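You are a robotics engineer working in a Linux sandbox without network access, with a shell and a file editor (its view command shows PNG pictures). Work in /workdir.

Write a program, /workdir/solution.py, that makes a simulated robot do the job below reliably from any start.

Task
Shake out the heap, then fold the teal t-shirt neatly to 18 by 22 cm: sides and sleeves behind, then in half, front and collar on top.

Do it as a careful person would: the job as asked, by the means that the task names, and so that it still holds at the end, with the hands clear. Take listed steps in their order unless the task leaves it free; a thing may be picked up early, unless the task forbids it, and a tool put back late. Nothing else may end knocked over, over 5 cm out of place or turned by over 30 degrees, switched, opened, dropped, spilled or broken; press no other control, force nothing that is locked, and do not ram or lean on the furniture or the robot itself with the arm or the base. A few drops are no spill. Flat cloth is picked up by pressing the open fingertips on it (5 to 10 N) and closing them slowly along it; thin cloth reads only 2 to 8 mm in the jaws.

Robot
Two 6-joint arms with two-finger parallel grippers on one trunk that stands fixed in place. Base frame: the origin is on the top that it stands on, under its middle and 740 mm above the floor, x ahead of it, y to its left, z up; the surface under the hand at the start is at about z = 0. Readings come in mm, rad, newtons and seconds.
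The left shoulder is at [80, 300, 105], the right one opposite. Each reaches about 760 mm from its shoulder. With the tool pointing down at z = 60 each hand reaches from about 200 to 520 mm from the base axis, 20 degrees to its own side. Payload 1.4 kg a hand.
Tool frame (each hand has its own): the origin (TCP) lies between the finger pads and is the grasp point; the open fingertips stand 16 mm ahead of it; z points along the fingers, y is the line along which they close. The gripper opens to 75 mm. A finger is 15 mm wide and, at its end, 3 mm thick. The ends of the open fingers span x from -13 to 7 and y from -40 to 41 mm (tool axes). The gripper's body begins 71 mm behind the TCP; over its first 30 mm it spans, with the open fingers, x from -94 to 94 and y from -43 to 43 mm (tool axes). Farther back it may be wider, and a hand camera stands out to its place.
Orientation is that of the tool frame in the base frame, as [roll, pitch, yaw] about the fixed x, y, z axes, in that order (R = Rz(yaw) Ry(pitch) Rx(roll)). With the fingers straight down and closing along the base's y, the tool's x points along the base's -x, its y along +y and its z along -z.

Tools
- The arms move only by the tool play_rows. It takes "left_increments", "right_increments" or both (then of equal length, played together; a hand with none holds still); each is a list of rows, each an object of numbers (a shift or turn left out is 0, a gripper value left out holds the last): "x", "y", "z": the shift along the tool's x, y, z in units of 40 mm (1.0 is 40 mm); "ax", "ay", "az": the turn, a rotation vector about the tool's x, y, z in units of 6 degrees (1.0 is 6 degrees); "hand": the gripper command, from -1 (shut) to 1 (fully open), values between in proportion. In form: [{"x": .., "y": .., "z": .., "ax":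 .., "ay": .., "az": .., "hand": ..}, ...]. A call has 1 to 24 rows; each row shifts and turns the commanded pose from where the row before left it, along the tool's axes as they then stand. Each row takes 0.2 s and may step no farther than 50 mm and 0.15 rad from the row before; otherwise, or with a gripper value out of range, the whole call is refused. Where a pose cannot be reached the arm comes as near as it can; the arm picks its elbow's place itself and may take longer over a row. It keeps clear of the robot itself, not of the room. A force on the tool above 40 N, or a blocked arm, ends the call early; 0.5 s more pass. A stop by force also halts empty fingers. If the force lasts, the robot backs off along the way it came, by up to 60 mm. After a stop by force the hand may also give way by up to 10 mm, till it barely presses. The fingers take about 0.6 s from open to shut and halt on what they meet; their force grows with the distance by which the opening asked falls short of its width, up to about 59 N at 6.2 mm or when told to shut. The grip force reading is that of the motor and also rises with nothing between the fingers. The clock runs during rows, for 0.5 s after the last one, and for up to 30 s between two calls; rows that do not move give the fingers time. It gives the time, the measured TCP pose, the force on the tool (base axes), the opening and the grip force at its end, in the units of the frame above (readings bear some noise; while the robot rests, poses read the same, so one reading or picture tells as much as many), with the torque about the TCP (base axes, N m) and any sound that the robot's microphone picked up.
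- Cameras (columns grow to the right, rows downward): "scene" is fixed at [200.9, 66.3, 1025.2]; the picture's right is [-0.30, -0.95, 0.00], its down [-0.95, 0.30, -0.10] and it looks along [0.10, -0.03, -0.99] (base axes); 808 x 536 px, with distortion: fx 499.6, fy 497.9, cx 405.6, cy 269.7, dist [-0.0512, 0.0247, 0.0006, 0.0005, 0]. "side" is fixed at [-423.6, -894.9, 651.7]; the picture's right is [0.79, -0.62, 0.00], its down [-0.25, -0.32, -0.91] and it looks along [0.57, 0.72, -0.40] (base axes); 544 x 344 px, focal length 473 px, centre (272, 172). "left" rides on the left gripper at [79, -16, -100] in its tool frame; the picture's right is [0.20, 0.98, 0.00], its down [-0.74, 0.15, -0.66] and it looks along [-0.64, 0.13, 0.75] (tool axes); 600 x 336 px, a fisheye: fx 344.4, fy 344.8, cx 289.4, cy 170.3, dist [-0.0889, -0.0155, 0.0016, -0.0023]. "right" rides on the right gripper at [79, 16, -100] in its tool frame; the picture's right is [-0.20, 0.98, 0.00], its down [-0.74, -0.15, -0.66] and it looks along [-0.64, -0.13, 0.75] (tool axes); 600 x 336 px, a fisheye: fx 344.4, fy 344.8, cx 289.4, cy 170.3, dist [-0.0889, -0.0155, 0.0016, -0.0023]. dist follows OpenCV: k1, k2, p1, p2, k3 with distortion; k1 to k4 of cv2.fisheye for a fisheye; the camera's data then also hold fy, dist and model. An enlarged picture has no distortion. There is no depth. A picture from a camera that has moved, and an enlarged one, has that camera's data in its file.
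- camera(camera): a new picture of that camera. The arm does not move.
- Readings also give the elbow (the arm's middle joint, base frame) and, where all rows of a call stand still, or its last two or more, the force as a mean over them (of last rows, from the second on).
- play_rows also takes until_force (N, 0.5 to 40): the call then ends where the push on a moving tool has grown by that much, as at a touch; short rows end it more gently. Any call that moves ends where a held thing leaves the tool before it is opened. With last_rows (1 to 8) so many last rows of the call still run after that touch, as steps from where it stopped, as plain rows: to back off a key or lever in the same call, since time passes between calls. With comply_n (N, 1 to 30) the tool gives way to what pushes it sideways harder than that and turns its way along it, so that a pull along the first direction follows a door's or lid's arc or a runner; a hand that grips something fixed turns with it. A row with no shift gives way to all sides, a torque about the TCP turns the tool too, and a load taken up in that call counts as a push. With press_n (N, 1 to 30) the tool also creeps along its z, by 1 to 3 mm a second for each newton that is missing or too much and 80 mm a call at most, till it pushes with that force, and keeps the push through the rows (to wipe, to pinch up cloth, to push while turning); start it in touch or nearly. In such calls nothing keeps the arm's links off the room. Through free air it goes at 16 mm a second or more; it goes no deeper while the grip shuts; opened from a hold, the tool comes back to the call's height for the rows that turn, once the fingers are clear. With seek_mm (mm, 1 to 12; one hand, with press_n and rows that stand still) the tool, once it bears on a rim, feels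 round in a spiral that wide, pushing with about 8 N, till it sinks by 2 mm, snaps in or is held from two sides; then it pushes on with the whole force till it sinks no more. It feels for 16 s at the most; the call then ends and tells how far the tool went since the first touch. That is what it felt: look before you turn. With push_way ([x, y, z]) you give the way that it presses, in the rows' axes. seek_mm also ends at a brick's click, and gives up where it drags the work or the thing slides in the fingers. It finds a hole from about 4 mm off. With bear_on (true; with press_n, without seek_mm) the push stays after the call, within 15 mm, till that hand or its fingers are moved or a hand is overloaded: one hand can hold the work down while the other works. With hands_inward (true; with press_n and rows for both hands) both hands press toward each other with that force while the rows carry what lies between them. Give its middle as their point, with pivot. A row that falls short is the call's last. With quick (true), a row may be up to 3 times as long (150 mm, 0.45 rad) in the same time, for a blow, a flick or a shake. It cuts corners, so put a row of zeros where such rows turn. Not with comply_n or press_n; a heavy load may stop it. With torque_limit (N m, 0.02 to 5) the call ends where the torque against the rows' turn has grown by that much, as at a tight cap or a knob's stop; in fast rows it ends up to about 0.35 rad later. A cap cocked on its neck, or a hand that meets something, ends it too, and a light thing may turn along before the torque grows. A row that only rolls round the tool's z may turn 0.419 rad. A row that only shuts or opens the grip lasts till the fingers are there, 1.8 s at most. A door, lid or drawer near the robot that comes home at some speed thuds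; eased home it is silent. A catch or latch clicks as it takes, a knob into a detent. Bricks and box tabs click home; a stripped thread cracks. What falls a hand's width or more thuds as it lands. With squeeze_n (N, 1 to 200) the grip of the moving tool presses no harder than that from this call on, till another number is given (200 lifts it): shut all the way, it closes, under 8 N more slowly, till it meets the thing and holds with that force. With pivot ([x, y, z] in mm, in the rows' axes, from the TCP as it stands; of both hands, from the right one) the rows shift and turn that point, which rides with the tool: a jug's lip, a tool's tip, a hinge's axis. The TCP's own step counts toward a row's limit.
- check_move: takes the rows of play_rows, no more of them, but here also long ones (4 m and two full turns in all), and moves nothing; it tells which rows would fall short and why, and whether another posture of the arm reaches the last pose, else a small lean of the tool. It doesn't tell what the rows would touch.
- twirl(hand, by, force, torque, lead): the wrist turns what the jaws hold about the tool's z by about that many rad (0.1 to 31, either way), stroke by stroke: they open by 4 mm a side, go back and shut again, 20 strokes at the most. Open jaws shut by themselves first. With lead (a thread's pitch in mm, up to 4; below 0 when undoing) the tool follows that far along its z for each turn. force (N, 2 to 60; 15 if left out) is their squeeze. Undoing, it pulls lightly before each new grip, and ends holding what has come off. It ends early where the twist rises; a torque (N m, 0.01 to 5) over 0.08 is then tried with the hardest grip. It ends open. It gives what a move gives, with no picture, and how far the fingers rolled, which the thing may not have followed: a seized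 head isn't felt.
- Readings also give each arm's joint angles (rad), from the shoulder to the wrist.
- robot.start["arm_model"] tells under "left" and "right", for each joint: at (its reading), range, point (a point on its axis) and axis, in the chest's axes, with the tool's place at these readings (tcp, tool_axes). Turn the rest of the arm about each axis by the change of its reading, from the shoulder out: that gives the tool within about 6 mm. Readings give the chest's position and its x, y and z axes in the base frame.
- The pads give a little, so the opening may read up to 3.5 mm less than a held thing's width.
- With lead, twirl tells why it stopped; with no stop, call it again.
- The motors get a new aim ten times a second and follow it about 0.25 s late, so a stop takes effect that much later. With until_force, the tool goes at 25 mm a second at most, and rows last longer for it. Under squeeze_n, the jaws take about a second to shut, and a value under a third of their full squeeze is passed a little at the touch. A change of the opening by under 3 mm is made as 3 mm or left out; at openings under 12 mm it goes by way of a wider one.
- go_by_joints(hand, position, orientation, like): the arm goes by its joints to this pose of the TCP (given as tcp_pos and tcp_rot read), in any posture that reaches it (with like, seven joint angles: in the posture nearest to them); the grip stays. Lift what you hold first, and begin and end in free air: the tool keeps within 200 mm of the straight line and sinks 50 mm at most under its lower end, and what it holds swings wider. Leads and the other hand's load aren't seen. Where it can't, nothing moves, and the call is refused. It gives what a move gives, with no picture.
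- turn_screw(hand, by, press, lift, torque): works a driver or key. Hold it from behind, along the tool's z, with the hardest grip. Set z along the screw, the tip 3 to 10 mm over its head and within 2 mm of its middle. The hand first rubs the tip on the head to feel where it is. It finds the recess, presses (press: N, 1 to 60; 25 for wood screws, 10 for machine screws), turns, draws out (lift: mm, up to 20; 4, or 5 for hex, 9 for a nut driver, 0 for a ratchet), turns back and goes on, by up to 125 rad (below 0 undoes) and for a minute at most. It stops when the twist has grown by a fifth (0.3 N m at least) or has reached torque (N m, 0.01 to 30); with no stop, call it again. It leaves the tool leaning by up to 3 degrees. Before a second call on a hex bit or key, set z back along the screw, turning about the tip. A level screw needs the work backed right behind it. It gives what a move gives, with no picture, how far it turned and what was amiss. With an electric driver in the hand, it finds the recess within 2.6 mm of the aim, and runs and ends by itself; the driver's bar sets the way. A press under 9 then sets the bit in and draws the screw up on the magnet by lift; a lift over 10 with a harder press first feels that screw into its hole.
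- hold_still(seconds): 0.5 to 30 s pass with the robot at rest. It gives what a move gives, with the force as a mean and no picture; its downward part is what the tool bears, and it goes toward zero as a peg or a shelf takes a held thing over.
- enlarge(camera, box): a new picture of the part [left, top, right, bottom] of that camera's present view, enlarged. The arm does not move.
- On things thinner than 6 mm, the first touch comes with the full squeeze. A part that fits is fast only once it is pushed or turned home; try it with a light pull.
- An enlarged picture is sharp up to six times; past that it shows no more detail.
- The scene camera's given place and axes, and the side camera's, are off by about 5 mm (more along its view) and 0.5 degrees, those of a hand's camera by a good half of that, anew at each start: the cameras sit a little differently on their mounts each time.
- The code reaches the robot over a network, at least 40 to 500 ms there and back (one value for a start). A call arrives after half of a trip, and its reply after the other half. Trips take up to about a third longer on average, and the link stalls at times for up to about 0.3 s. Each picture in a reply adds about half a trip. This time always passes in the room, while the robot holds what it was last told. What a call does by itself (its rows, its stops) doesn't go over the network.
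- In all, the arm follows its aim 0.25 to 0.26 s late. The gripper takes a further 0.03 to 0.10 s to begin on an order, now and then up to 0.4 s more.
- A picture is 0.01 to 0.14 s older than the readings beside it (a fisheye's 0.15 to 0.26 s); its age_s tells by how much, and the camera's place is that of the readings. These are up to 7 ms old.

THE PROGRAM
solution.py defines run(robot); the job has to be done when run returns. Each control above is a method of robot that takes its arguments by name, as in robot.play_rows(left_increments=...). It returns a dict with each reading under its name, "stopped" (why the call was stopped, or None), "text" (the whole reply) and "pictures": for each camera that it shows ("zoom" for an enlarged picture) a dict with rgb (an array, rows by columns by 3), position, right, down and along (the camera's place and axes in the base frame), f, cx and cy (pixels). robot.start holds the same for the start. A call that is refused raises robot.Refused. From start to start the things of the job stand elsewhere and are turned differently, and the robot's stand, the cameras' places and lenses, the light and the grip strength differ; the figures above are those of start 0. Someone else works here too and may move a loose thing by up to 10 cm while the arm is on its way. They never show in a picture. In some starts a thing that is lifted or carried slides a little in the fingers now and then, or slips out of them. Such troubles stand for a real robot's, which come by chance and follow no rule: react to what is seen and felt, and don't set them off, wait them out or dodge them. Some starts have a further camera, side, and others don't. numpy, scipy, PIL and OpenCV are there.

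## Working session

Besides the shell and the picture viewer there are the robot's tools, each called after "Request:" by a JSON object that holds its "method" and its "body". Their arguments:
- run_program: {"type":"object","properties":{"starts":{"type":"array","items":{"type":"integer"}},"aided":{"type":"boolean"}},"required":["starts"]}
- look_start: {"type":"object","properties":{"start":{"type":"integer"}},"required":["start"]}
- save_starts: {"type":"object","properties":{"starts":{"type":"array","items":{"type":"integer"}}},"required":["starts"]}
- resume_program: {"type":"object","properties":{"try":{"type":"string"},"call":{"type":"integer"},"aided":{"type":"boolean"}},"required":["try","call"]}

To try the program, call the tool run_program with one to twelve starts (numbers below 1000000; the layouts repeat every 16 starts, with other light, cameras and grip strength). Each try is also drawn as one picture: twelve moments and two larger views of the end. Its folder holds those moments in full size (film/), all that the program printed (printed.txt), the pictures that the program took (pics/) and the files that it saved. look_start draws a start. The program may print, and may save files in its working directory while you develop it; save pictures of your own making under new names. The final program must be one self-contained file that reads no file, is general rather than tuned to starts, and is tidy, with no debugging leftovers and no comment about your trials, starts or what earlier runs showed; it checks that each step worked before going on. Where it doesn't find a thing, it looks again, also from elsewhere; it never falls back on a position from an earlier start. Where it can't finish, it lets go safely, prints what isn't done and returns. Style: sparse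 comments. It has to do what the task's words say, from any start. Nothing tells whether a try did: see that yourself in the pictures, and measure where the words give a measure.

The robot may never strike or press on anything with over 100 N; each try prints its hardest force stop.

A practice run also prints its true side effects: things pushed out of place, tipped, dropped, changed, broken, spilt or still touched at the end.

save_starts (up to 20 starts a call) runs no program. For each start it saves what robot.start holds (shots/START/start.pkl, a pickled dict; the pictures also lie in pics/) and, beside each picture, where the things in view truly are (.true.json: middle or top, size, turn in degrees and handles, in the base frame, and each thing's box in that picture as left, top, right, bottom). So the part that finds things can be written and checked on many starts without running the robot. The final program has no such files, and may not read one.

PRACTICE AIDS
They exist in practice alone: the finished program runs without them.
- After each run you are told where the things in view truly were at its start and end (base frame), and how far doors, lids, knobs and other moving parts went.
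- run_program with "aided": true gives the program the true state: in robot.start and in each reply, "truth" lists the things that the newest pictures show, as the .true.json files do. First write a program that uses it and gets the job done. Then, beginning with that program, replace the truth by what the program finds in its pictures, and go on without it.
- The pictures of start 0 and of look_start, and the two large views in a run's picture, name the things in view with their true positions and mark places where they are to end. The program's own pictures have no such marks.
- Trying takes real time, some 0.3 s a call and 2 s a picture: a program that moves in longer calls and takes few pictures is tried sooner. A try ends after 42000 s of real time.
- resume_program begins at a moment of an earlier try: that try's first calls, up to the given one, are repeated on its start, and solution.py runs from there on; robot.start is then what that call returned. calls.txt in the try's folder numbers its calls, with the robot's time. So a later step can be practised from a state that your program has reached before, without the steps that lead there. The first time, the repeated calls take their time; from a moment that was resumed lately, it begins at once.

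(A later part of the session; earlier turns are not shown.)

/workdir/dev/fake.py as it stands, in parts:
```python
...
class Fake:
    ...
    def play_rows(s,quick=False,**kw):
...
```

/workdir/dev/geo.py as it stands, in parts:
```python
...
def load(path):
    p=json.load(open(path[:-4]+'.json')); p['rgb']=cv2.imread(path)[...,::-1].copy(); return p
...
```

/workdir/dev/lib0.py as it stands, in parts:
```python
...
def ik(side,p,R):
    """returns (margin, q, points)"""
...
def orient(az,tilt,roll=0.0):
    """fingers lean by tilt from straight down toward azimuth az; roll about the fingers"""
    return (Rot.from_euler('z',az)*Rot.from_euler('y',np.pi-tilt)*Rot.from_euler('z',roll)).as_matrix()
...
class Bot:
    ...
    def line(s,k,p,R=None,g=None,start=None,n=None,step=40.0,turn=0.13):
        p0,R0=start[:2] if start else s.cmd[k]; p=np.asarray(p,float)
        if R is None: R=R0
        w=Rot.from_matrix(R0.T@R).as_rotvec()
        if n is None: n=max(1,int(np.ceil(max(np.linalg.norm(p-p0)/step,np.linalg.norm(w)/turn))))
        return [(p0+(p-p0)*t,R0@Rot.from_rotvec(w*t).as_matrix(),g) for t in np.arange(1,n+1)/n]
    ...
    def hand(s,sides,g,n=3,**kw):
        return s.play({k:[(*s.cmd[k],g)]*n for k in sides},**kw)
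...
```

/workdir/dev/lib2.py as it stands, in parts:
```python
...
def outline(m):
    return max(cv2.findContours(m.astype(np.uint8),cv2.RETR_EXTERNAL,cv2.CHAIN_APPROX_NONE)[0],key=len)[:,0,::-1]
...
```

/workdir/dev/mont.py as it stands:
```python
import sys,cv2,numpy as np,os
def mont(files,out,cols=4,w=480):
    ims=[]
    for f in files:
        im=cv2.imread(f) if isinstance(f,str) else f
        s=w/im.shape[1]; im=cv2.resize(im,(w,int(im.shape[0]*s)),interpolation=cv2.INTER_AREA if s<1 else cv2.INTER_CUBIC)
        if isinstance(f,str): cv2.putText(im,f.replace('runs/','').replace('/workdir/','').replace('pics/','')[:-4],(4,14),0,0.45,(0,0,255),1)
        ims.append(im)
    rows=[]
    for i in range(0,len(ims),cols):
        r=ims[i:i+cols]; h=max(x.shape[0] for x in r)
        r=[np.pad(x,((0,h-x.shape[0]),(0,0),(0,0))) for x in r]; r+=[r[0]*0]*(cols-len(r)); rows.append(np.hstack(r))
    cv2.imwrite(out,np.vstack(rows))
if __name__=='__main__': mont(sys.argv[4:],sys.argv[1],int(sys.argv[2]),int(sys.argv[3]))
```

View /workdir/dev/m.png

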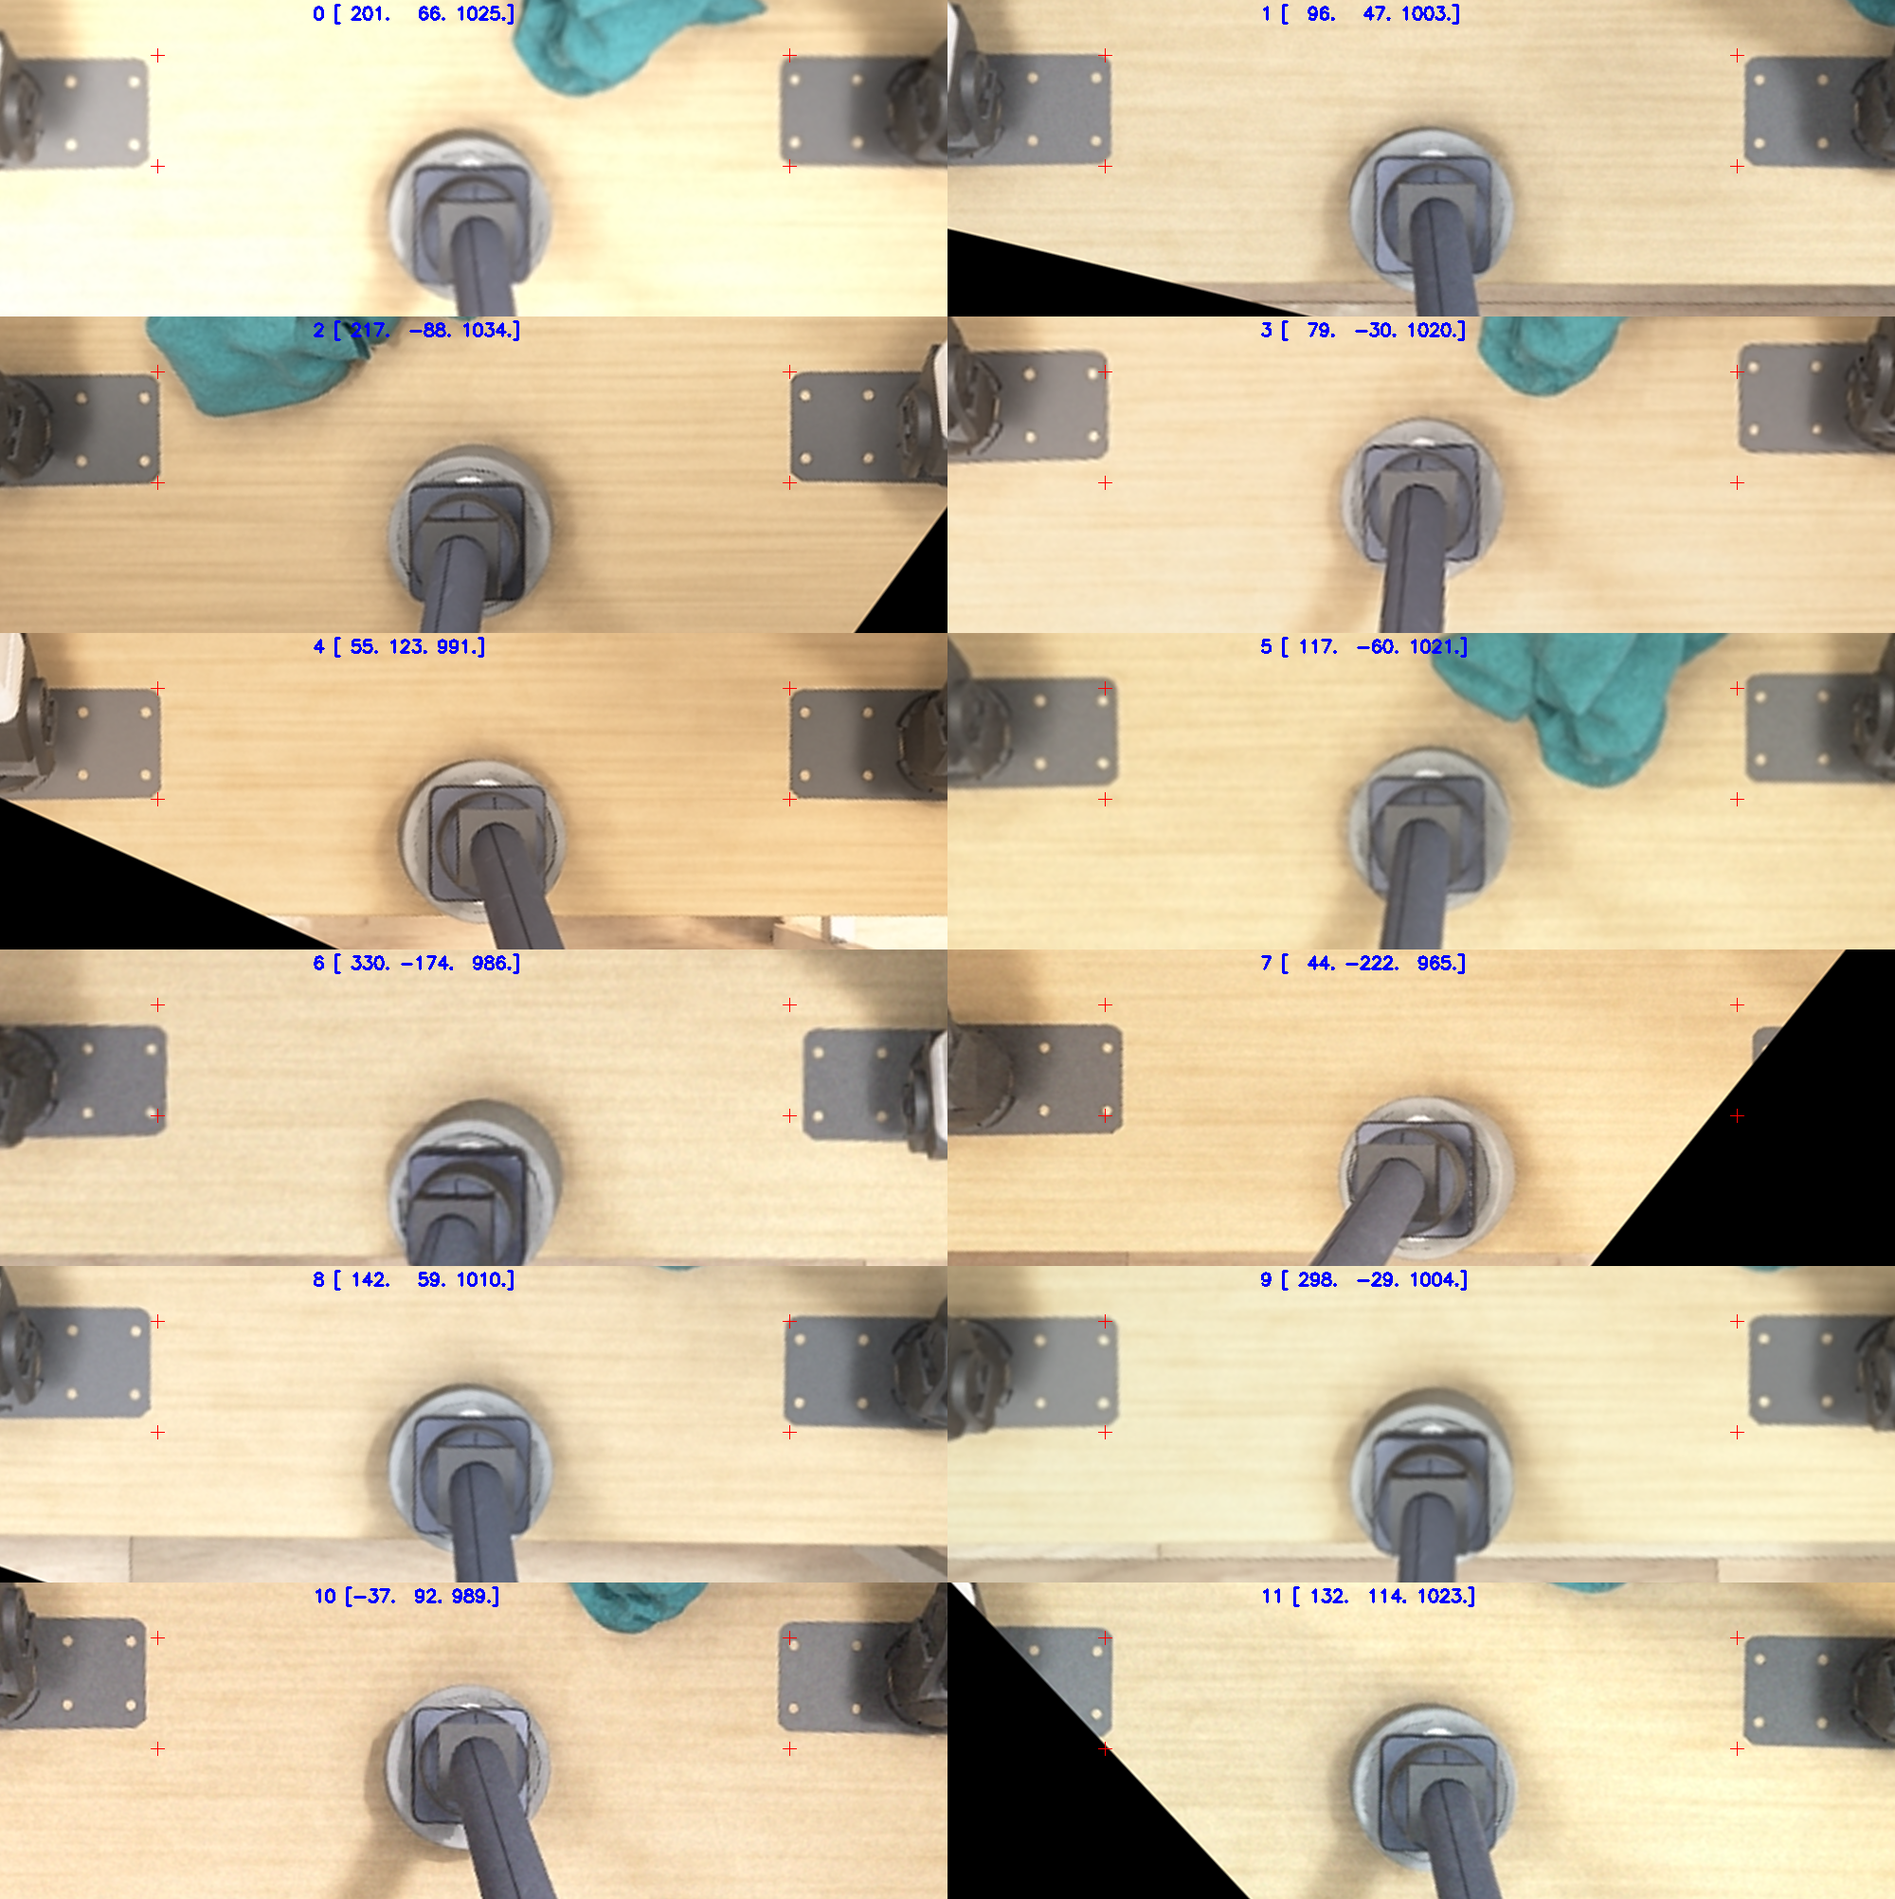

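```bash
cd /workdir; cat runs/006_start0/map.txt; cat > /tmp/a.py <<'E'
import sys; sys.path.insert(0,'dev')
from lib0 import *
import json,re
HB=np.array([[-3,0,0],[-30,0,-35],[-62,0,-84],[-44,0,-140],[79,16,-100]],float)
for l in open('runs/006_start0/map.txt'):
    tilt,y=map(int,l.split()[:2])
    for az,c in zip((-90,-45,0,45,90,135,180),l.split()[2:]):
        if c.endswith('B') and c[:3]!='999':
            x=int(c[:-1])+6; R=orient(np.radians(az),np.radians(tilt)); p=np.array([x,y,20.]); m,q,pt=ik('right',p,R)
            P=np.vstack([HB@R.T+p,pt['W']-pt['x0']*72,pt['J']])
            c0=np.array([60,-300.]) if y<-150 else np.zeros(2)
            print(tilt,y,az,x,'base' if y<-150 else 'post',[(int(np.hypot(*(q_[:2]-c0))),int(q_[2])) for q_ in P])
E
python3 /tmp/a.py
```

```text
0  -400  142B  167B  117B  142B  180B  999J  999J
0  -300  180B  155B  217B  180B  180B  999J  999J
0  -240  180B  167B  130B  205B  155B  180B  999J
0  -180  192J  142B  105B  155B  142B  142B  999J
0  -120  999J   80B   ok    ok    67B   55B  999J
0   -60  999J   80J   55B   80B   92B  117B  999J
0     0  999J  105J   92B   80B   92B  130B  999J
0    60  999J  117J   55B   80B   55B   80B  117B
0   120  999J  130J   ok   999J  999J   80B   ok 
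0   180  999J  999J  999J  999J  999J  999J  999J
20  -400  155B  205B  130B  155B  280J  999J  999J
20  -300  180B  180B  255B  167B  180B  999J  999J
20  -240  192J  167B  142B  230B  167B  999J  999J
20  -180  999J  142B  117B  217B  142B  142B  999J
20  -120  999J  130J   ok    ok   130B   ok   999J
20   -60  999J  142J  130B   80B   80B   42B  999J
20     0  999J  167J  155B   92B   92B  105B  999J
20    60  999J  180J   67B  130B   80B   80B  999J
20   120  999J  205J   ok    ok    55B   ok   999J
20   180  999J  999J  117?  142B  142B  999J  999J
0 -400 -90 148 base [(135, 20), (156, 55), (184, 104), (168, 160), (106, 119), (240, 186), (168, 260)]
0 -400 -45 173 base [(153, 20), (180, 55), (212, 104), (194, 160), (75, 119), (266, 186), (194, 260)]
0 -400 0 123 base [(119, 20), (136, 55), (160, 104), (146, 160), (85, 119), (218, 186), (146, 260)]
0 -400 45 148 base [(133, 20), (134, 55), (143, 104), (137, 160), (146, 119), (209, 186), (137, 260)]
0 -400 90 186 base [(159, 20), (144, 55), (131, 104), (137, 160), (210, 119), (209, 186), (137, 260)]
0 -300 -90 186 base [(126, 20), (129, 55), (140, 104), (133, 160), (162, 119), (205, 186), (133, 260)]
0 -300 -45 161 base [(103, 20), (124, 55), (151, 104), (135, 160), (87, 119), (207, 186), (135, 260)]
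0 -300 0 223 base [(166, 20), (193, 55), (225, 104), (207, 160), (85, 119), (279, 186), (207, 260)]
0 -300 45 186 base [(128, 20), (148, 55), (175, 104), (160, 160), (73, 119), (232, 186), (160, 260)]
0 -300 90 186 base [(126, 20), (129, 55), (140, 104), (133, 160), (135, 119), (205, 186), (133, 260)]
0 -240 -90 186 base [(138, 20), (129, 55), (126, 104), (127, 160), (198, 119), (199, 186), (127, 260)]
0 -240 -45 173 base [(128, 20), (139, 55), (157, 104), (146, 160), (144, 119), (218, 186), (146, 260)]
0 -240 0 136 base [(99, 20), (121, 55), (150, 104), (134, 160), (76, 119), (206, 186), (134, 260)]
0 -240 45 211 base [(165, 20), (190, 55), (220, 104), (203, 160), (85, 119), (275, 186), (203, 260)]
0 -240 90 161 base [(119, 20), (135, 55), (158, 104), (144, 160), (87, 119), (216, 186), (144, 260)]
0 -240 135 186 base [(138, 20), (132, 55), (132, 104), (131, 160), (170, 119), (203, 186), (131, 260)]
0 -180 -45 148 base [(148, 20), (147, 55), (152, 104), (148, 160), (192, 119), (220, 186), (148, 260)]
0 -180 0 111 base [(131, 20), (144, 55), (164, 104), (153, 160), (138, 119), (225, 186), (153, 260)]
0 -180 45 161 base [(159, 20), (186, 55), (218, 104), (200, 160), (82, 119), (272, 186), (200, 260)]
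0 -180 90 148 base [(151, 20), (173, 55), (202, 104), (186, 160), (82, 119), (258, 186), (186, 260)]
0 -180 135 148 base [(149, 20), (156, 55), (169, 104), (161, 160), (142, 119), (233, 186), (161, 260)]
0 -120 -45 86 post [(150, 20), (177, 55), (209, 104), (191, 160), (67, 119), (165, 186), (191, 260)]
0 -120 90 73 post [(137, 20), (115, 55), (93, 104), (105, 160), (207, 119), (77, 186), (105, 260)]
0 -120 135 61 post [(131, 20), (106, 55), (78, 104), (93, 160), (214, 119), (26, 186), (93, 260)]
0 -60 0 61 post [(87, 20), (109, 55), (136, 104), (120, 160), (47, 119), (118, 186), (120, 260)]
0 -60 45 86 post [(105, 20), (114, 55), (130, 104), (120, 160), (106, 119), (138, 186), (120, 260)]
0 -60 90 98 post [(113, 20), (102, 55), (98, 104), (99, 160), (161, 119), (120, 186), (99, 260)]
0 -60 135 123 post [(134, 20), (108, 55), (80, 104), (96, 160), (210, 119), (108, 186), (96, 260)]
0 0 0 98 post [(101, 20), (128, 55), (160, 104), (142, 160), (24, 119), (175, 186), (141, 260)]
0 0 45 86 post [(88, 20), (109, 55), (137, 104), (121, 160), (48, 119), (164, 186), (121, 260)]
0 0 90 98 post [(98, 20), (102, 55), (115, 104), (107, 160), (113, 119), (156, 186), (107, 260)]
0 0 135 136 post [(133, 20), (116, 55), (102, 104), (109, 160), (192, 119), (153, 186), (109, 260)]
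0 60 0 61 post [(87, 20), (109, 55), (136, 104), (120, 160), (78, 119), (173, 186), (120, 260)]
0 60 45 86 post [(107, 20), (134, 55), (166, 104), (148, 160), (24, 119), (206, 186), (148, 260)]
0 60 90 61 post [(87, 20), (108, 55), (136, 104), (120, 160), (48, 119), (186, 186), (120, 260)]
0 60 135 86 post [(104, 20), (103, 55), (112, 104), (106, 160), (130, 119), (171, 186), (106, 260)]
0 60 180 123 post [(134, 20), (110, 55), (85, 104), (99, 160), (206, 119), (155, 186), (99, 260)]
0 120 135 86 post [(148, 20), (155, 55), (169, 104), (160, 160), (140, 119), (229, 186), (160, 260)]
20 -400 -90 161 base [(144, 21), (153, 63), (164, 120), (137, 166), (117, 86), (201, 207), (114, 263)]
20 -400 -45 211 base [(183, 21), (197, 63), (210, 120), (174, 166), (86, 86), (233, 215), (141, 261)]
20 -400 0 136 base [(127, 21), (136, 63), (145, 120), (121, 166), (90, 86), (187, 204), (103, 264)]
20 -400 45 161 base [(142, 21), (143, 63), (145, 120), (142, 166), (165, 86), (214, 188), (145, 265)]
20 -300 -90 186 base [(126, 21), (127, 63), (129, 120), (126, 166), (178, 86), (198, 188), (130, 265)]
20 -300 -45 186 base [(128, 21), (137, 63), (148, 120), (121, 166), (106, 86), (185, 207), (98, 263)]
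20 -300 0 261 base [(203, 21), (217, 63), (230, 120), (194, 166), (93, 86), (253, 215), (160, 260)]
20 -300 45 173 base [(115, 21), (124, 63), (135, 120), (108, 166), (69, 86), (172, 207), (86, 263)]
20 -300 90 186 base [(126, 21), (127, 63), (129, 120), (126, 166), (154, 86), (198, 188), (130, 265)]
20 -240 -45 173 base [(128, 21), (133, 63), (139, 120), (126, 166), (155, 86), (196, 195), (119, 265)]
20 -240 0 148 base [(108, 21), (120, 63), (131, 120), (101, 166), (78, 86), (163, 210), (74, 262)]
20 -240 45 236 base [(188, 21), (200, 63), (212, 120), (180, 166), (88, 86), (240, 213), (149, 261)]
20 -240 90 173 base [(129, 21), (136, 63), (144, 120), (125, 166), (108, 86), (192, 200), (111, 264)]
20 -180 -45 148 base [(148, 21), (147, 63), (147, 120), (149, 166), (209, 86), (223, 184), (158, 265)]
20 -180 0 123 base [(136, 21), (143, 63), (151, 120), (132, 166), (143, 86), (200, 200), (119, 264)]
20 -180 45 223 base [(205, 21), (218, 63), (231, 120), (195, 166), (92, 86), (254, 215), (162, 260)]
20 -180 90 148 base [(151, 21), (162, 63), (173, 120), (143, 166), (72, 86), (205, 210), (116, 262)]
20 -180 135 148 base [(149, 21), (152, 63), (156, 120), (147, 166), (156, 86), (219, 192), (145, 265)]
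20 -120 90 136 post [(179, 21), (171, 63), (163, 120), (185, 166), (258, 86), (180, 213), (201, 261)]
20 -60 0 136 post [(151, 21), (163, 63), (176, 120), (142, 166), (51, 86), (138, 197), (136, 265)]
20 -60 45 86 post [(105, 21), (108, 63), (113, 120), (103, 166), (125, 86), (79, 210), (116, 262)]
20 -60 90 86 post [(103, 21), (96, 63), (91, 120), (108, 166), (182, 86), (94, 215), (130, 260)]
20 -60 135 48 post [(74, 21), (60, 63), (47, 120), (83, 166), (186, 86), (58, 209), (107, 262)]
20 0 0 161 post [(163, 21), (177, 63), (190, 120), (154, 166), (54, 86), (178, 198), (143, 264)]
20 0 45 98 post [(100, 21), (110, 63), (120, 120), (93, 166), (66, 86), (110, 210), (90, 262)]
20 0 90 98 post [(98, 21), (99, 63), (102, 120), (98, 166), (135, 86), (118, 215), (102, 260)]
20 0 135 111 post [(109, 21), (100, 63), (92, 120), (115, 166), (197, 86), (148, 205), (121, 263)]
20 60 0 73 post [(96, 21), (107, 63), (118, 120), (89, 166), (83, 86), (143, 191), (83, 265)]
20 60 45 136 post [(151, 21), (163, 63), (176, 120), (142, 166), (48, 86), (180, 212), (124, 262)]
20 60 90 86 post [(106, 21), (114, 63), (124, 120), (101, 166), (85, 86), (144, 215), (86, 260)]
20 60 135 86 post [(104, 21), (103, 63), (103, 120), (106, 166), (153, 86), (158, 207), (100, 263)]
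20 120 90 61 post [(137, 21), (149, 63), (161, 120), (128, 166), (46, 86), (182, 215), (99, 260)]
20 180 45 148 post [(235, 21), (249, 63), (262, 120), (226, 166), (129, 86), (279, 211), (199, 262)]
20 180 90 148 post [(235, 21), (245, 63), (256, 120), (228, 166), (150, 86), (281, 215), (200, 260)]
```

```bash
mkdir -p /workdir/dev && cd /workdir && cat > dev/part1.py <<'E'
"""Shake out a heaped t-shirt and fold it to 18 by 22 cm, front and collar on top.

Lengths are in mm in the base frame. Poses are those of the fingertips.
"""
from collections import namedtuple

import cv2
import numpy as np
from scipy.spatial.transform import Rotation

FOLDED_WIDTH, FOLDED_LENGTH = 180.0, 220.0

SIDES = ("left", "right")
SIGN = {"left": 1.0, "right": -1.0}
OTHER = {"left": "right", "right": "left"}
UP = np.array([0.0, 0.0, 1.0])

Pose = namedtuple("Pose", "tip axes gap", defaults=[None])


class Setback(Exception):
    """A step did not work out; the job goes on from what is then seen and felt."""


def unit(vector):
    return np.asarray(vector, float) / max(np.linalg.norm(vector), 1e-9)


def angle(vector):
    return np.arctan2(vector[1], vector[0])


def heading(turn):
    return np.array([np.cos(turn), np.sin(turn)])


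def spin(vector):
    return cv2.Rodrigues(np.asarray(vector, float))[0]


def at(xy, z):
    return np.array([xy[0], xy[1], z], float)


# ---------------------------------------------------------------- arm geometry

UPPER_ARM, FOREARM, WRIST, ELBOW_BEND = 264.0, 252.3, 74.0, 0.2403
TCP_TO_TIP = np.array([-3.0, 0.0, 16.0])
TIP_TO_WRIST = np.array([-41.0, 0.0, -182.3])
# Balls round fingertips, fingers, rail, motor and camera, then wrist motor, wrist and elbow.
HAND_BALLS = np.array([[0, 0, -12], [-27, 0, -51], [-59, 0, -100], [-41, 0, -156], [82, 0, -116]], float)
RADII = np.array([25, 34, 42, 33, 26, 36, 38, 48], float)
NEAREST_WALL = 548.0


def shoulder(side):
    return np.array([60.0, 300.0 * SIGN[side], 105.0])


def azimuth(side, point):
    return angle(np.asarray(point)[:2] - shoulder(side)[:2])


def tool_axes(toward, tilt):
    """Fingers tilted from straight down toward a heading; they close level, across it."""
    return spin(UP * toward) @ spin([0.0, np.pi - tilt, 0.0])


def posture(side, tip, axes):
    """How far the joints are from their ends, and the centres of the arm's balls."""
    wrist, root, fingers = tip + axes @ TIP_TO_WRIST, shoulder(side), axes[:, 2]
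    q1 = azimuth(side, wrist)
    out, across = at(heading(q1), 0), at(heading(q1 + np.pi / 2), 0)
    pitch = (np.arctan2(fingers @ out, fingers[2]) + 0.4 * np.pi) % (2 * np.pi) - 0.4 * np.pi
    link = out * np.sin(pitch) + UP * np.cos(pitch)
    inner = out * np.cos(pitch) - UP * np.sin(pitch)
    joint = wrist - WRIST * link
    ahead, above = (joint - root) @ out - 20, joint[2] - root[2]
    reach = np.hypot(ahead, above)
    bend = np.arccos(np.clip((reach**2 - UPPER_ARM**2 - FOREARM**2) / (2 * UPPER_ARM * FOREARM), -1, 1))
    q2 = np.arctan2(ahead, above) - np.arctan2(FOREARM * np.sin(bend), UPPER_ARM + FOREARM * np.cos(bend))
    q3 = bend + ELBOW_BEND
    q5 = np.arcsin(np.clip(fingers @ across, -1, 1))
    q6 = np.arctan2(axes[:, 0] @ np.cross(fingers, inner), axes[:, 0] @ inner)
    slack = min((UPPER_ARM + FOREARM - reach) / 150, q2 + 1.536, 2.059 - q2, 3.054 - q3,
                1.536 - abs(pitch - q2 - q3), 1.536 - abs(q5), 2.059 - abs(q6), 2.0 - abs(q1))
    elbow = root + 20 * out + UPPER_ARM * (out * np.sin(q2) + UP * np.cos(q2))
    return slack, np.vstack([HAND_BALLS @ axes.T + tip, wrist - 72 * inner, joint, elbow]), q6


def room(side, tip, axes, wall):
    """Least leeway to joint ends, wall, table, camera post and arm base (rad, or 100 mm)."""
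    slack, balls, _ = posture(side, tip, axes)
    low = balls[:, 2] < 170
    gaps = [wall - (balls[1:, 0] + RADII[1:]).max(), wall - tip[0] - 8,
            (balls[2:, 2] - RADII[2:]).min() + 8,
            (np.hypot(*balls[:, :2].T) - RADII)[low].min(initial=999) - 50,
            (np.hypot(*(balls - shoulder(side))[:, :2].T) - RADII)[low].min(initial=999) - 65,
            np.hypot(*(tip - shoulder(side))[:2]) - 125]
    return min(slack, min(gaps) / 100)


def between(balls, others):
    return (np.linalg.norm(balls[:, None] - others, axis=2) - RADII[:, None] - RADII).min()


def leant(side, tip, axes, wall, need):
    """The axes, leant in the arm's plane as little as gives the leeway needed."""
    hinge = at(heading(azimuth(side, tip) - np.pi / 2), 0)
    best, most = axes, -np.inf
    for lean in sorted(np.arange(-0.8, 2.2, 0.04), key=abs):
        tried = spin(hinge * lean) @ axes
        leeway = room(side, tip, tried, wall)
        if leeway >= need:
            return tried
        if leeway > most + 0.004:
            best, most = tried, leeway
    return best


def pinch_axes(side, xy, closing, wall, neighbour=None, play=0.5):
    """Best axes for a pinch that closes along about this heading, or None if out of reach.

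    neighbour maps this arm's balls to those of the other arm.
    """
    tip, best, least = at(xy, 0), None, np.inf
    for off in np.linspace(-play, play, 5):
        for toward in (closing + off - np.pi / 2, closing + off + np.pi / 2):
            for tilt in np.radians([0, 7, 14, 21, 28, 34, -7, -14, -21, -28]):
                axes = tool_axes(toward, tilt)
                _, balls, roll = posture(side, tip, axes)
                cost = abs(tilt) + 0.15 * abs(roll) + 1.5 * abs(off)
                if cost > least:
                    continue
                leeway = min(room(side, tip, axes, wall), posture(side, tip + 40 * UP, axes)[0])
                if neighbour:
                    leeway = min(leeway, between(balls, neighbour(balls)) / 200)
                cost += 20 * max(0.0, 0.12 - leeway)
                if leeway > 0.02 and cost < least:
                    best, least = axes, cost
    return best


# ---------------------------------------------------------------- moving

class Arms:
    """Plays way points as rows and keeps track of the commanded poses."""

    def __init__(self, robot):
        self.robot, self.state = robot, robot.start
        self.wall = NEAREST_WALL
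        self.aim = {side: self.pose(side) for side in SIDES}

    def pose(self, side):
        axes = Rotation.from_euler("xyz", self.state[side + "_tcp_rot"]).as_matrix()
        return Pose(np.array(self.state[side + "_tcp_pos"]) + axes @ TCP_TO_TIP, axes)

    def tip(self, side):
        return self.pose(side).tip

    def lag(self, side):
        return self.aim[side].tip - self.tip(side)

    def balls(self, side):
        return posture(side, *self.pose(side)[:2])[1]

    def holds(self, side):
        return 0.5 < self.state[side + "_opening"] < 20

    def free(self, side, tip, gap=None):
        """A pose with the fingers in the arm's plane, as steep as it can hold them there."""
        tip = np.array(tip, float)
        return Pose(tip, leant(side, tip, tool_axes(azimuth(side, tip), 0), self.wall, 0.1), gap)

    def like(self, side, tip, axes=None, gap=None):
        """A pose with the given or present axes, leant only if the place calls for it."""
        tip = np.array(tip, float)
        return Pose(tip, leant(side, tip, self.aim[side].axes if axes is None else axes, self.wall, 0.02), gap)

    def parked(self, side, gap=None):
        return self.free(side, [290, 410 * SIGN[side], 165], gap)

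    def pair(self, x, half_span, z, middle=0.0, **pace):
        return {**{side: self.free(side, [x, middle + half_span * SIGN[side], z]) for side in SIDES}, **pace}

    def path(self, steps):
        """Poses row by row. A step holds a pose per side, and "rows" or "pace" in mm a row."""
        sides = [side for side in SIDES if any(side in step for step in steps)]
        poses = {side: [self.aim[side]] for side in sides}
        for step in steps:
            legs = {}
            for side in sides:
                start = poses[side][-1]._replace(gap=None)
                end = step.get(side, start)
                turn = Rotation.from_matrix(start.axes.T @ end.axes).as_rotvec()
                legs[side] = start, end, turn
            rows = step.get("rows") or int(np.ceil(max(
                max(np.linalg.norm(end.tip - start.tip) / step.get("pace", 70), np.linalg.norm(turn) / 0.24, 1)
                for start, end, turn in legs.values())))
            for side, (start, end, turn) in legs.items():
                for share in np.arange(1, rows) / rows:
                    tip, axes = start.tip + (end.tip - start.tip) * share, start.axes @ spin(turn * share)
                    poses[side].append(self.like(side, tip, axes, end.gap) if side in step else start)
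                poses[side].append(end)
        return {side: row_poses[1:] for side, row_poses in poses.items()}

    def row(self, side, pose):
        tip, axes, _ = self.aim[side]
        turn = Rotation.from_matrix(axes.T @ pose.axes).as_rotvec()
        turn *= min(1, 0.44 / (np.linalg.norm(turn) + 1e-9))
        turned = axes @ spin(turn)
        tcp = tip - axes @ TCP_TO_TIP
        shift = axes.T @ (pose.tip - turned @ TCP_TO_TIP - tcp)
        shift *= min(1, 148 / (np.linalg.norm(shift) + 1e-9))
        self.aim[side] = Pose(tcp + axes @ shift + turned @ TCP_TO_TIP, turned)
        row = dict(zip(("x", "y", "z", "ax", "ay", "az"), np.r_[shift / 40, np.degrees(turn) / 6].tolist()))
        if pose.gap is not None:
            row["hand"] = pose.gap / 37.5 - 1
        return row, np.linalg.norm(shift) > 49.5 or np.linalg.norm(turn) > 0.148

    def move(self, *steps, holding=()):
        """Go through the steps; raises Setback if stopped, short of the end, or empty-handed."""
        path = self.path(steps)
        for first in range(0, len(next(iter(path.values()))), 24):
            rows = {side: [self.row(side, pose) for pose in poses[first:first + 24]] for side, poses in path.items()}
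            self.state = self.robot.play_rows(
                quick=any(long for part in rows.values() for _, long in part),
                **{side + "_increments": [row for row, _ in part] for side, part in rows.items()})
            for side in SIDES:
                if self.state["stopped"] or side + " hand out of reach" in self.state["text"]:
                    self.aim[side] = self.pose(side)
            if self.state["stopped"]:
                raise Setback(f"a move was stopped: {self.state['stopped']}")
        for side, poses in path.items():
            if np.linalg.norm(self.aim[side].tip - poses[-1].tip) > 30:
                raise Setback(f"the {side} hand fell short")
        for side in holding:
            if not self.holds(side):
                raise Setback(f"the {side} hand holds no cloth")


# ---------------------------------------------------------------- seeing

CORNER = np.array([-40.0, -520.0])  # place of the top view's first pixel; a pixel is 1 mm
VIEW_SHAPE = (700, 1040)
CLOTH_HEIGHT = 5.0


def disc(radius):
    return cv2.getStructuringElement(cv2.MORPH_ELLIPSE, (2 * radius + 1, 2 * radius + 1))


def project(picture, points):
    rays = (points - picture["position"]) @ np.array([picture["right"], picture["down"], picture["along"]]).T
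    x, y = rays[..., 0] / rays[..., 2], rays[..., 1] / rays[..., 2]
    k1, k2, p1, p2, k3 = picture.get("dist") or [0] * 5
    r2 = x * x + y * y
    gain = 1 + r2 * (k1 + r2 * (k2 + r2 * k3))
    x, y = x * gain + 2 * p1 * x * y + p2 * (r2 + 2 * x * x), y * gain + p1 * (r2 + 2 * y * y) + 2 * p2 * x * y
    return np.dstack([picture["cx"] + picture["f"] * x,
                      picture["cy"] + picture.get("fy", picture["f"]) * y]).astype(np.float32)


class Overhead:
    """Turns the scene camera's pictures into top views, set right by the arms' base plates."""

    def __init__(self, picture):
        self.eye = np.array(picture["position"])
        self.set_up(picture, 0, 1)
        grey = self.top_view(picture).mean(axis=2, dtype=np.float32)
        plates = [found for found in (self.find_plate(grey, SIGN[side]) for side in SIDES) if found]
        if plates:
            (true, seen), (true_2, seen_2) = plates[0], plates[-1]
            scale = (seen - seen_2) / (true - true_2) if len(plates) == 2 else 1
            self.set_up(picture, seen - true * scale, scale)
        self.table_edge = self.find_edge(self.top_view(picture))

    def set_up(self, picture, shift, scale):
        x, y = np.indices(VIEW_SHAPE) + CORNER[:, None, None]
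        seen = (x + 1j * y) * scale + shift
        self.lookup = project(picture, np.dstack([seen.real, seen.imag, np.full(VIEW_SHAPE, CLOTH_HEIGHT)]))
        self.covered = ((self.lookup > 1) & (self.lookup < np.array(picture["rgb"].shape[1::-1]) - 2)).all(axis=2)

    def top_view(self, picture):
        return cv2.remap(picture["rgb"], self.lookup, None, cv2.INTER_CUBIC, borderMode=cv2.BORDER_REPLICATE)

    def find_plate(self, grey, sign, reach=28):
        """True and seen place of a base plate's inner end, as complex numbers."""
        x, y = np.mgrid[15:106, 188:237]
        plate = (abs(x - 60) <= 34) & (y >= 200) & (np.hypot(abs(x - 60) - 20, y - 210) > 3)
        pattern = cv2.GaussianBlur(np.float32(~plate), (0, 0), 1.2)[:, ::int(sign)]
        row, column = int(15 - CORNER[0]) - reach, int(min(188 * sign, 236 * sign) - CORNER[1]) - reach
        window = np.s_[row:row + 91 + 2 * reach, column:column + 49 + 2 * reach]
        match = cv2.matchTemplate(grey[window], np.ascontiguousarray(pattern), cv2.TM_CCOEFF_NORMED)
        down, across = np.unravel_index(match.argmax(), match.shape)
        if match.max() < 0.8 or self.covered[window][down:down + 91, across:across + 49].mean() < 0.85:
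            return None
        true = complex(60, 205 * sign)
        return true, true + complex(down - reach, across - reach)

    def find_edge(self, top):
        """The table's far edge: the nearest sharp line of change that runs right across."""
        strip = np.s_[:, int(-170 - CORNER[1]):int(170 - CORNER[1])]
        shade = np.log(cv2.GaussianBlur(top, (0, 0), 1.0)[strip] + 20.0)
        change = np.linalg.norm(np.median(shade[6:] - shade[:-6], axis=1), axis=1)
        x = np.arange(len(change)) + 3 + CORNER[0]
        ends = (x > 330) & ((change > 0.2) | (self.covered[strip][3:-3].mean(axis=1) < 0.6))
        return x[ends].min(initial=620) + 3


class View:
    """The shirt's silhouette in a top view, and what the arms hide."""

    def __init__(self, overhead, picture, arms):
        self.top = overhead.top_view(picture)
        red, green, _ = cv2.split(cv2.GaussianBlur(np.float32(self.top), (0, 0), 1.0))
        teal = np.uint8(((green - red) / (green + red + 20) > 0.13) & overhead.covered)
        outlines = cv2.findContours(cv2.morphologyEx(teal, cv2.MORPH_OPEN, disc(2)),
                                    cv2.RETR_EXTERNAL, cv2.CHAIN_APPROX_NONE)[0]
        outlines = sorted((line for line in outlines if cv2.contourArea(line) > 1500), key=cv2.contourArea)
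        self.cloth = cv2.drawContours(np.zeros_like(teal), outlines, -1, 1, cv2.FILLED)
        self.points = np.argwhere(self.cloth) + CORNER
        self.outline = np.vstack([np.zeros((0, 2))] + [line[:, 0, ::-1] for line in outlines]) + CORNER
        self.print_area = int((cv2.erode(self.cloth, disc(6)) > teal).sum())

        hidden = np.uint8(~overhead.covered)
        for side in SIDES:
            balls = np.vstack([arms.balls(side), shoulder(side)])
            gain = (overhead.eye[2] - CLOTH_HEIGHT) / (overhead.eye[2] - balls[:, 2])
            pixels = (overhead.eye[:2] + (balls - overhead.eye)[:, :2] * gain[:, None] - CORNER)[:, ::-1]
            for a, b, radius in ((0, 1, 22), (1, 2, 45), (2, 3, 40), (4, 4, 28), (3, 5, 38), (3, 6, 38),
                                 (6, 7, 40), (7, 7, 55), (7, 8, 42)):
                cv2.line(hidden, *(tuple(map(int, pixels[end])) for end in (a, b)), 1, int(2 * radius * gain[b]))
        self.hidden = hidden > self.cloth

    @staticmethod
    def sample(image, points):
        index = np.clip(np.round(points - CORNER).astype(int), 0, np.array(VIEW_SHAPE) - 1)
        return image[index[..., 0], index[..., 1]]

    def inward(self, place):
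        return unit(self.points[np.hypot(*(self.points - place).T) < 45].mean(axis=0) - place)

    def corners(self, merit, depth):
        """Pinch places and closing headings at the outline's points of most merit, best first."""
        merit = merit - 1000 * self.sample(cv2.dilate(np.uint8(self.hidden), disc(4)), self.outline).astype(float)
        for _ in range(6):
            place = self.outline[merit.argmax()]
            inward = self.inward(place)
            yield place + depth * inward, angle(inward) + np.pi / 2
            merit = np.where(np.hypot(*(self.outline - place).T) < 70, -np.inf, merit)

    def sharpness(self):
        return 0.5 - self.sample(cv2.GaussianBlur(np.float32(self.cloth), (0, 0), 15), self.outline)

    def lobes(self, shun=None):
        """Parts that stick out of the heap and are wide enough to pinch by themselves."""
        bulk = cv2.morphologyEx(self.cloth, cv2.MORPH_OPEN, disc(48))
        wide = cv2.dilate(cv2.morphologyEx(self.cloth, cv2.MORPH_OPEN, disc(14)), disc(2))
        if bulk.any():
            merit = self.sample(cv2.distanceTransform(1 - bulk, cv2.DIST_L2, 5), self.outline)
        else:
            merit = np.hypot(*(self.outline - self.points.mean(axis=0)).T)
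        merit = (merit + 150 * self.sharpness()) * self.sample(wide, self.outline)
        if shun is not None:
            merit = merit - 500 * (np.hypot(*(self.outline - shun[:2]).T) < 100)
        return self.corners(merit, 15)

    def tail(self, hand):
        merit = np.hypot(*(self.outline - hand[:2]).T) + 150 * self.sharpness()
        return next(self.corners(merit, 15))

    def hanging_corners(self, left, right):
        along = unit(left[:2] - right[:2])
        offset = self.outline - (left[:2] + right[:2]) / 2
        depth = abs(offset @ [along[1], -along[0]])
        merit = depth + 0.35 * abs(offset @ along) + 200 * self.sharpness()
        return self.corners(merit - 300 * (depth < 0.6 * depth.max()), 15)

    def square_end(self):
        """Left and right corner of a hem-like square end that faces the robot, and how well it fits."""
        signs = np.where(self.cloth, 1.0, -1.0) * ~self.hidden
        signs = np.pad(np.float32(signs[::4, ::4]), 50)
        x, y = 4.0 * np.mgrid[-50:51, -50:51]
        best = (-1.0, None)
        for turn in np.radians(np.arange(-40, 41, 2.5)):
            ahead, across = heading(turn), heading(turn + np.pi / 2)
            deep, wide = x * ahead[0] + y * ahead[1], abs(x * across[0] + y * across[1])
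            for half in (135, 143, 151, 159):
                inside = np.minimum(deep, half - wide)
                pattern = np.float32(np.sign(inside) * (abs(abs(inside) - 12) < 8) * (deep < 110))
                match = cv2.matchTemplate(signs, pattern / abs(pattern).sum(), cv2.TM_CCORR)
                if match.max() > best[0]:
                    middle = 4 * np.array(np.unravel_index(match.argmax(), match.shape)) + CORNER
                    best = match.max(), {side: middle + SIGN[side] * half * across for side in SIDES}
        return best[1], best[0]

    def differs(self, earlier):
        both = ~self.hidden & ~earlier.hidden
        changed = cv2.erode(np.uint8((self.cloth != earlier.cloth) & both), disc(5))
        return changed.sum() > 600


class Frame:
    """Axes of the shirt lying lengthwise: u from the collar toward the hem, v to the left."""

    def __init__(self, view, table_edge, skip):
        """Fits the two sides, leaving out the first skip mm at the collar's end."""
        near, far = view.points[:, 0].min(), min(view.points[:, 0].max(), table_edge)
        x = np.arange(near + skip, far - 25)
        if len(x) < 50:
            raise Setback("the shirt does not lie lengthwise")
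        rows = view.cloth[(x - CORNER[0]).astype(int)]
        left, right = VIEW_SHAPE[1] - rows[:, ::-1].argmax(axis=1) + CORNER[1], rows.argmax(axis=1) + CORNER[1]
        slope, offset = np.polyfit(x, (left + right - 1) / 2, 1)
        self.along, self.across = unit([1, slope]), unit([-slope, 1])
        self.origin = np.array([0.0, offset])
        self.origin = self.world(np.percentile(self.local(view.points)[:, 0], 0.05), 0)
        self.width = np.median(left - right) * self.along[0]
        self.uneven = np.percentile(abs(left - right - self.width), 85)
        u, v = self.local(view.points).T
        self.length = np.percentile(u[abs(v) < 60], 99.7)

    def local(self, points):
        return (points - self.origin) @ np.array([self.along, self.across]).T

    def world(self, u, v):
        return self.origin + u * self.along + v * self.across

    def reach(self, view, side, first, last):
        """The outline's point farthest to one side between two stations, as (u, distance)."""
        u, v = self.local(view.outline).T
        out = np.where((u >= first) & (u <= last), v * SIGN[side], -np.inf)
        if not np.isfinite(out.max()):
            raise Setback("the shirt is not where it lay")
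        return u[out > out.max() - 3].mean(), out.max()
E
cat > /tmp/a.py <<'E'
import sys,time; sys.path.insert(0,'dev')
from part1 import *
from mont import mont
import pickle,json
class R: pass
ims=[]
for s in range(16):
    st=pickle.load(open(f'shots/{s}/start.pkl','rb')); p=st['pictures']['scene']; r=R(); r.start=st
    t0=time.time(); o=Overhead(p); t1=time.time(); A=Arms(r); v=View(o,p,A); t2=time.time()
    tr=[t for t in json.load(open(f'shots/{s}/pics/000_scene.true.json'))['things'] if 'shirt' in t['name']][0]
    L=list(v.lobes()); t3=time.time()
    g=o.top_view(p).mean(axis=2,dtype=np.float32); pl=[o.find_plate(g,k) for k in (1,-1)]
    print(s,'edge',o.table_edge,'plates',[None if q is None else q[1]-q[0] for q in pl],'lobe',np.round(L[0][0]),'S',np.round(L[0][0]-tr['own_corners'][2][:2]),'area',len(v.points),[pinch_axes(k,*L[0],548) is not None for k in SIDES],'t %.2f %.2f %.2f'%(t1-t0,t2-t1,t3-t2))
    im=v.top.copy(); im[v.hidden]//=2
    for i,(xy,c) in enumerate(L[:2]): cv2.line(im,*[tuple((xy+k*22*heading(c)-CORNER)[::-1].astype(int)) for k in(1,-1)],(255,255*(i==0),0),3)
    im[int(o.table_edge-CORNER[0])-1:int(o.table_edge-CORNER[0])+1]=(255,0,0)
    ims.append(im[::-1,::-1,::-1].copy())
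mont(ims,'dev/m.png',4,500)
E
python3 /tmp/a.py
```

```text
Traceback (most recent call last):
  File "/tmp/a.py", line 9, in <module>
    t0=time.time(); o=Overhead(p); t1=time.time(); A=Arms(r); v=View(o,p,A); t2=time.time()
                      ~~~~~~~~^^^
  File "/workdir/dev/part1.py", line 269, in __init__
    self.set_up(picture, 0, 1)
    ~~~~~~~~~~~^^^^^^^^^^^^^^^
  File "/workdir/dev/part1.py", line 281, in set_up
    self.lookup = project(picture, np.dstack([seen.real, seen.imag, np.full(VIEW_SHAPE, CLOTH_HEIGHT)]))
                  ~~~~~~~^^^^^^^^^^^^^^^^^^^^^^^^^^^^^^^^^^^^^^^^^^^^^^^^^^^^^^^^^^^^^^^^^^^^^^^^^^^^^^^
  File "/workdir/dev/part1.py", line 256, in project
    k1, k2, p1, p2, k3 = picture.get("dist") or [0] * 5
                         ^^^^^^^^^^^^^^^^^^^^^^^^^^^^^^
ValueError: The truth value of an array with more than one element is ambiguous. Use a.any() or a.all()
```

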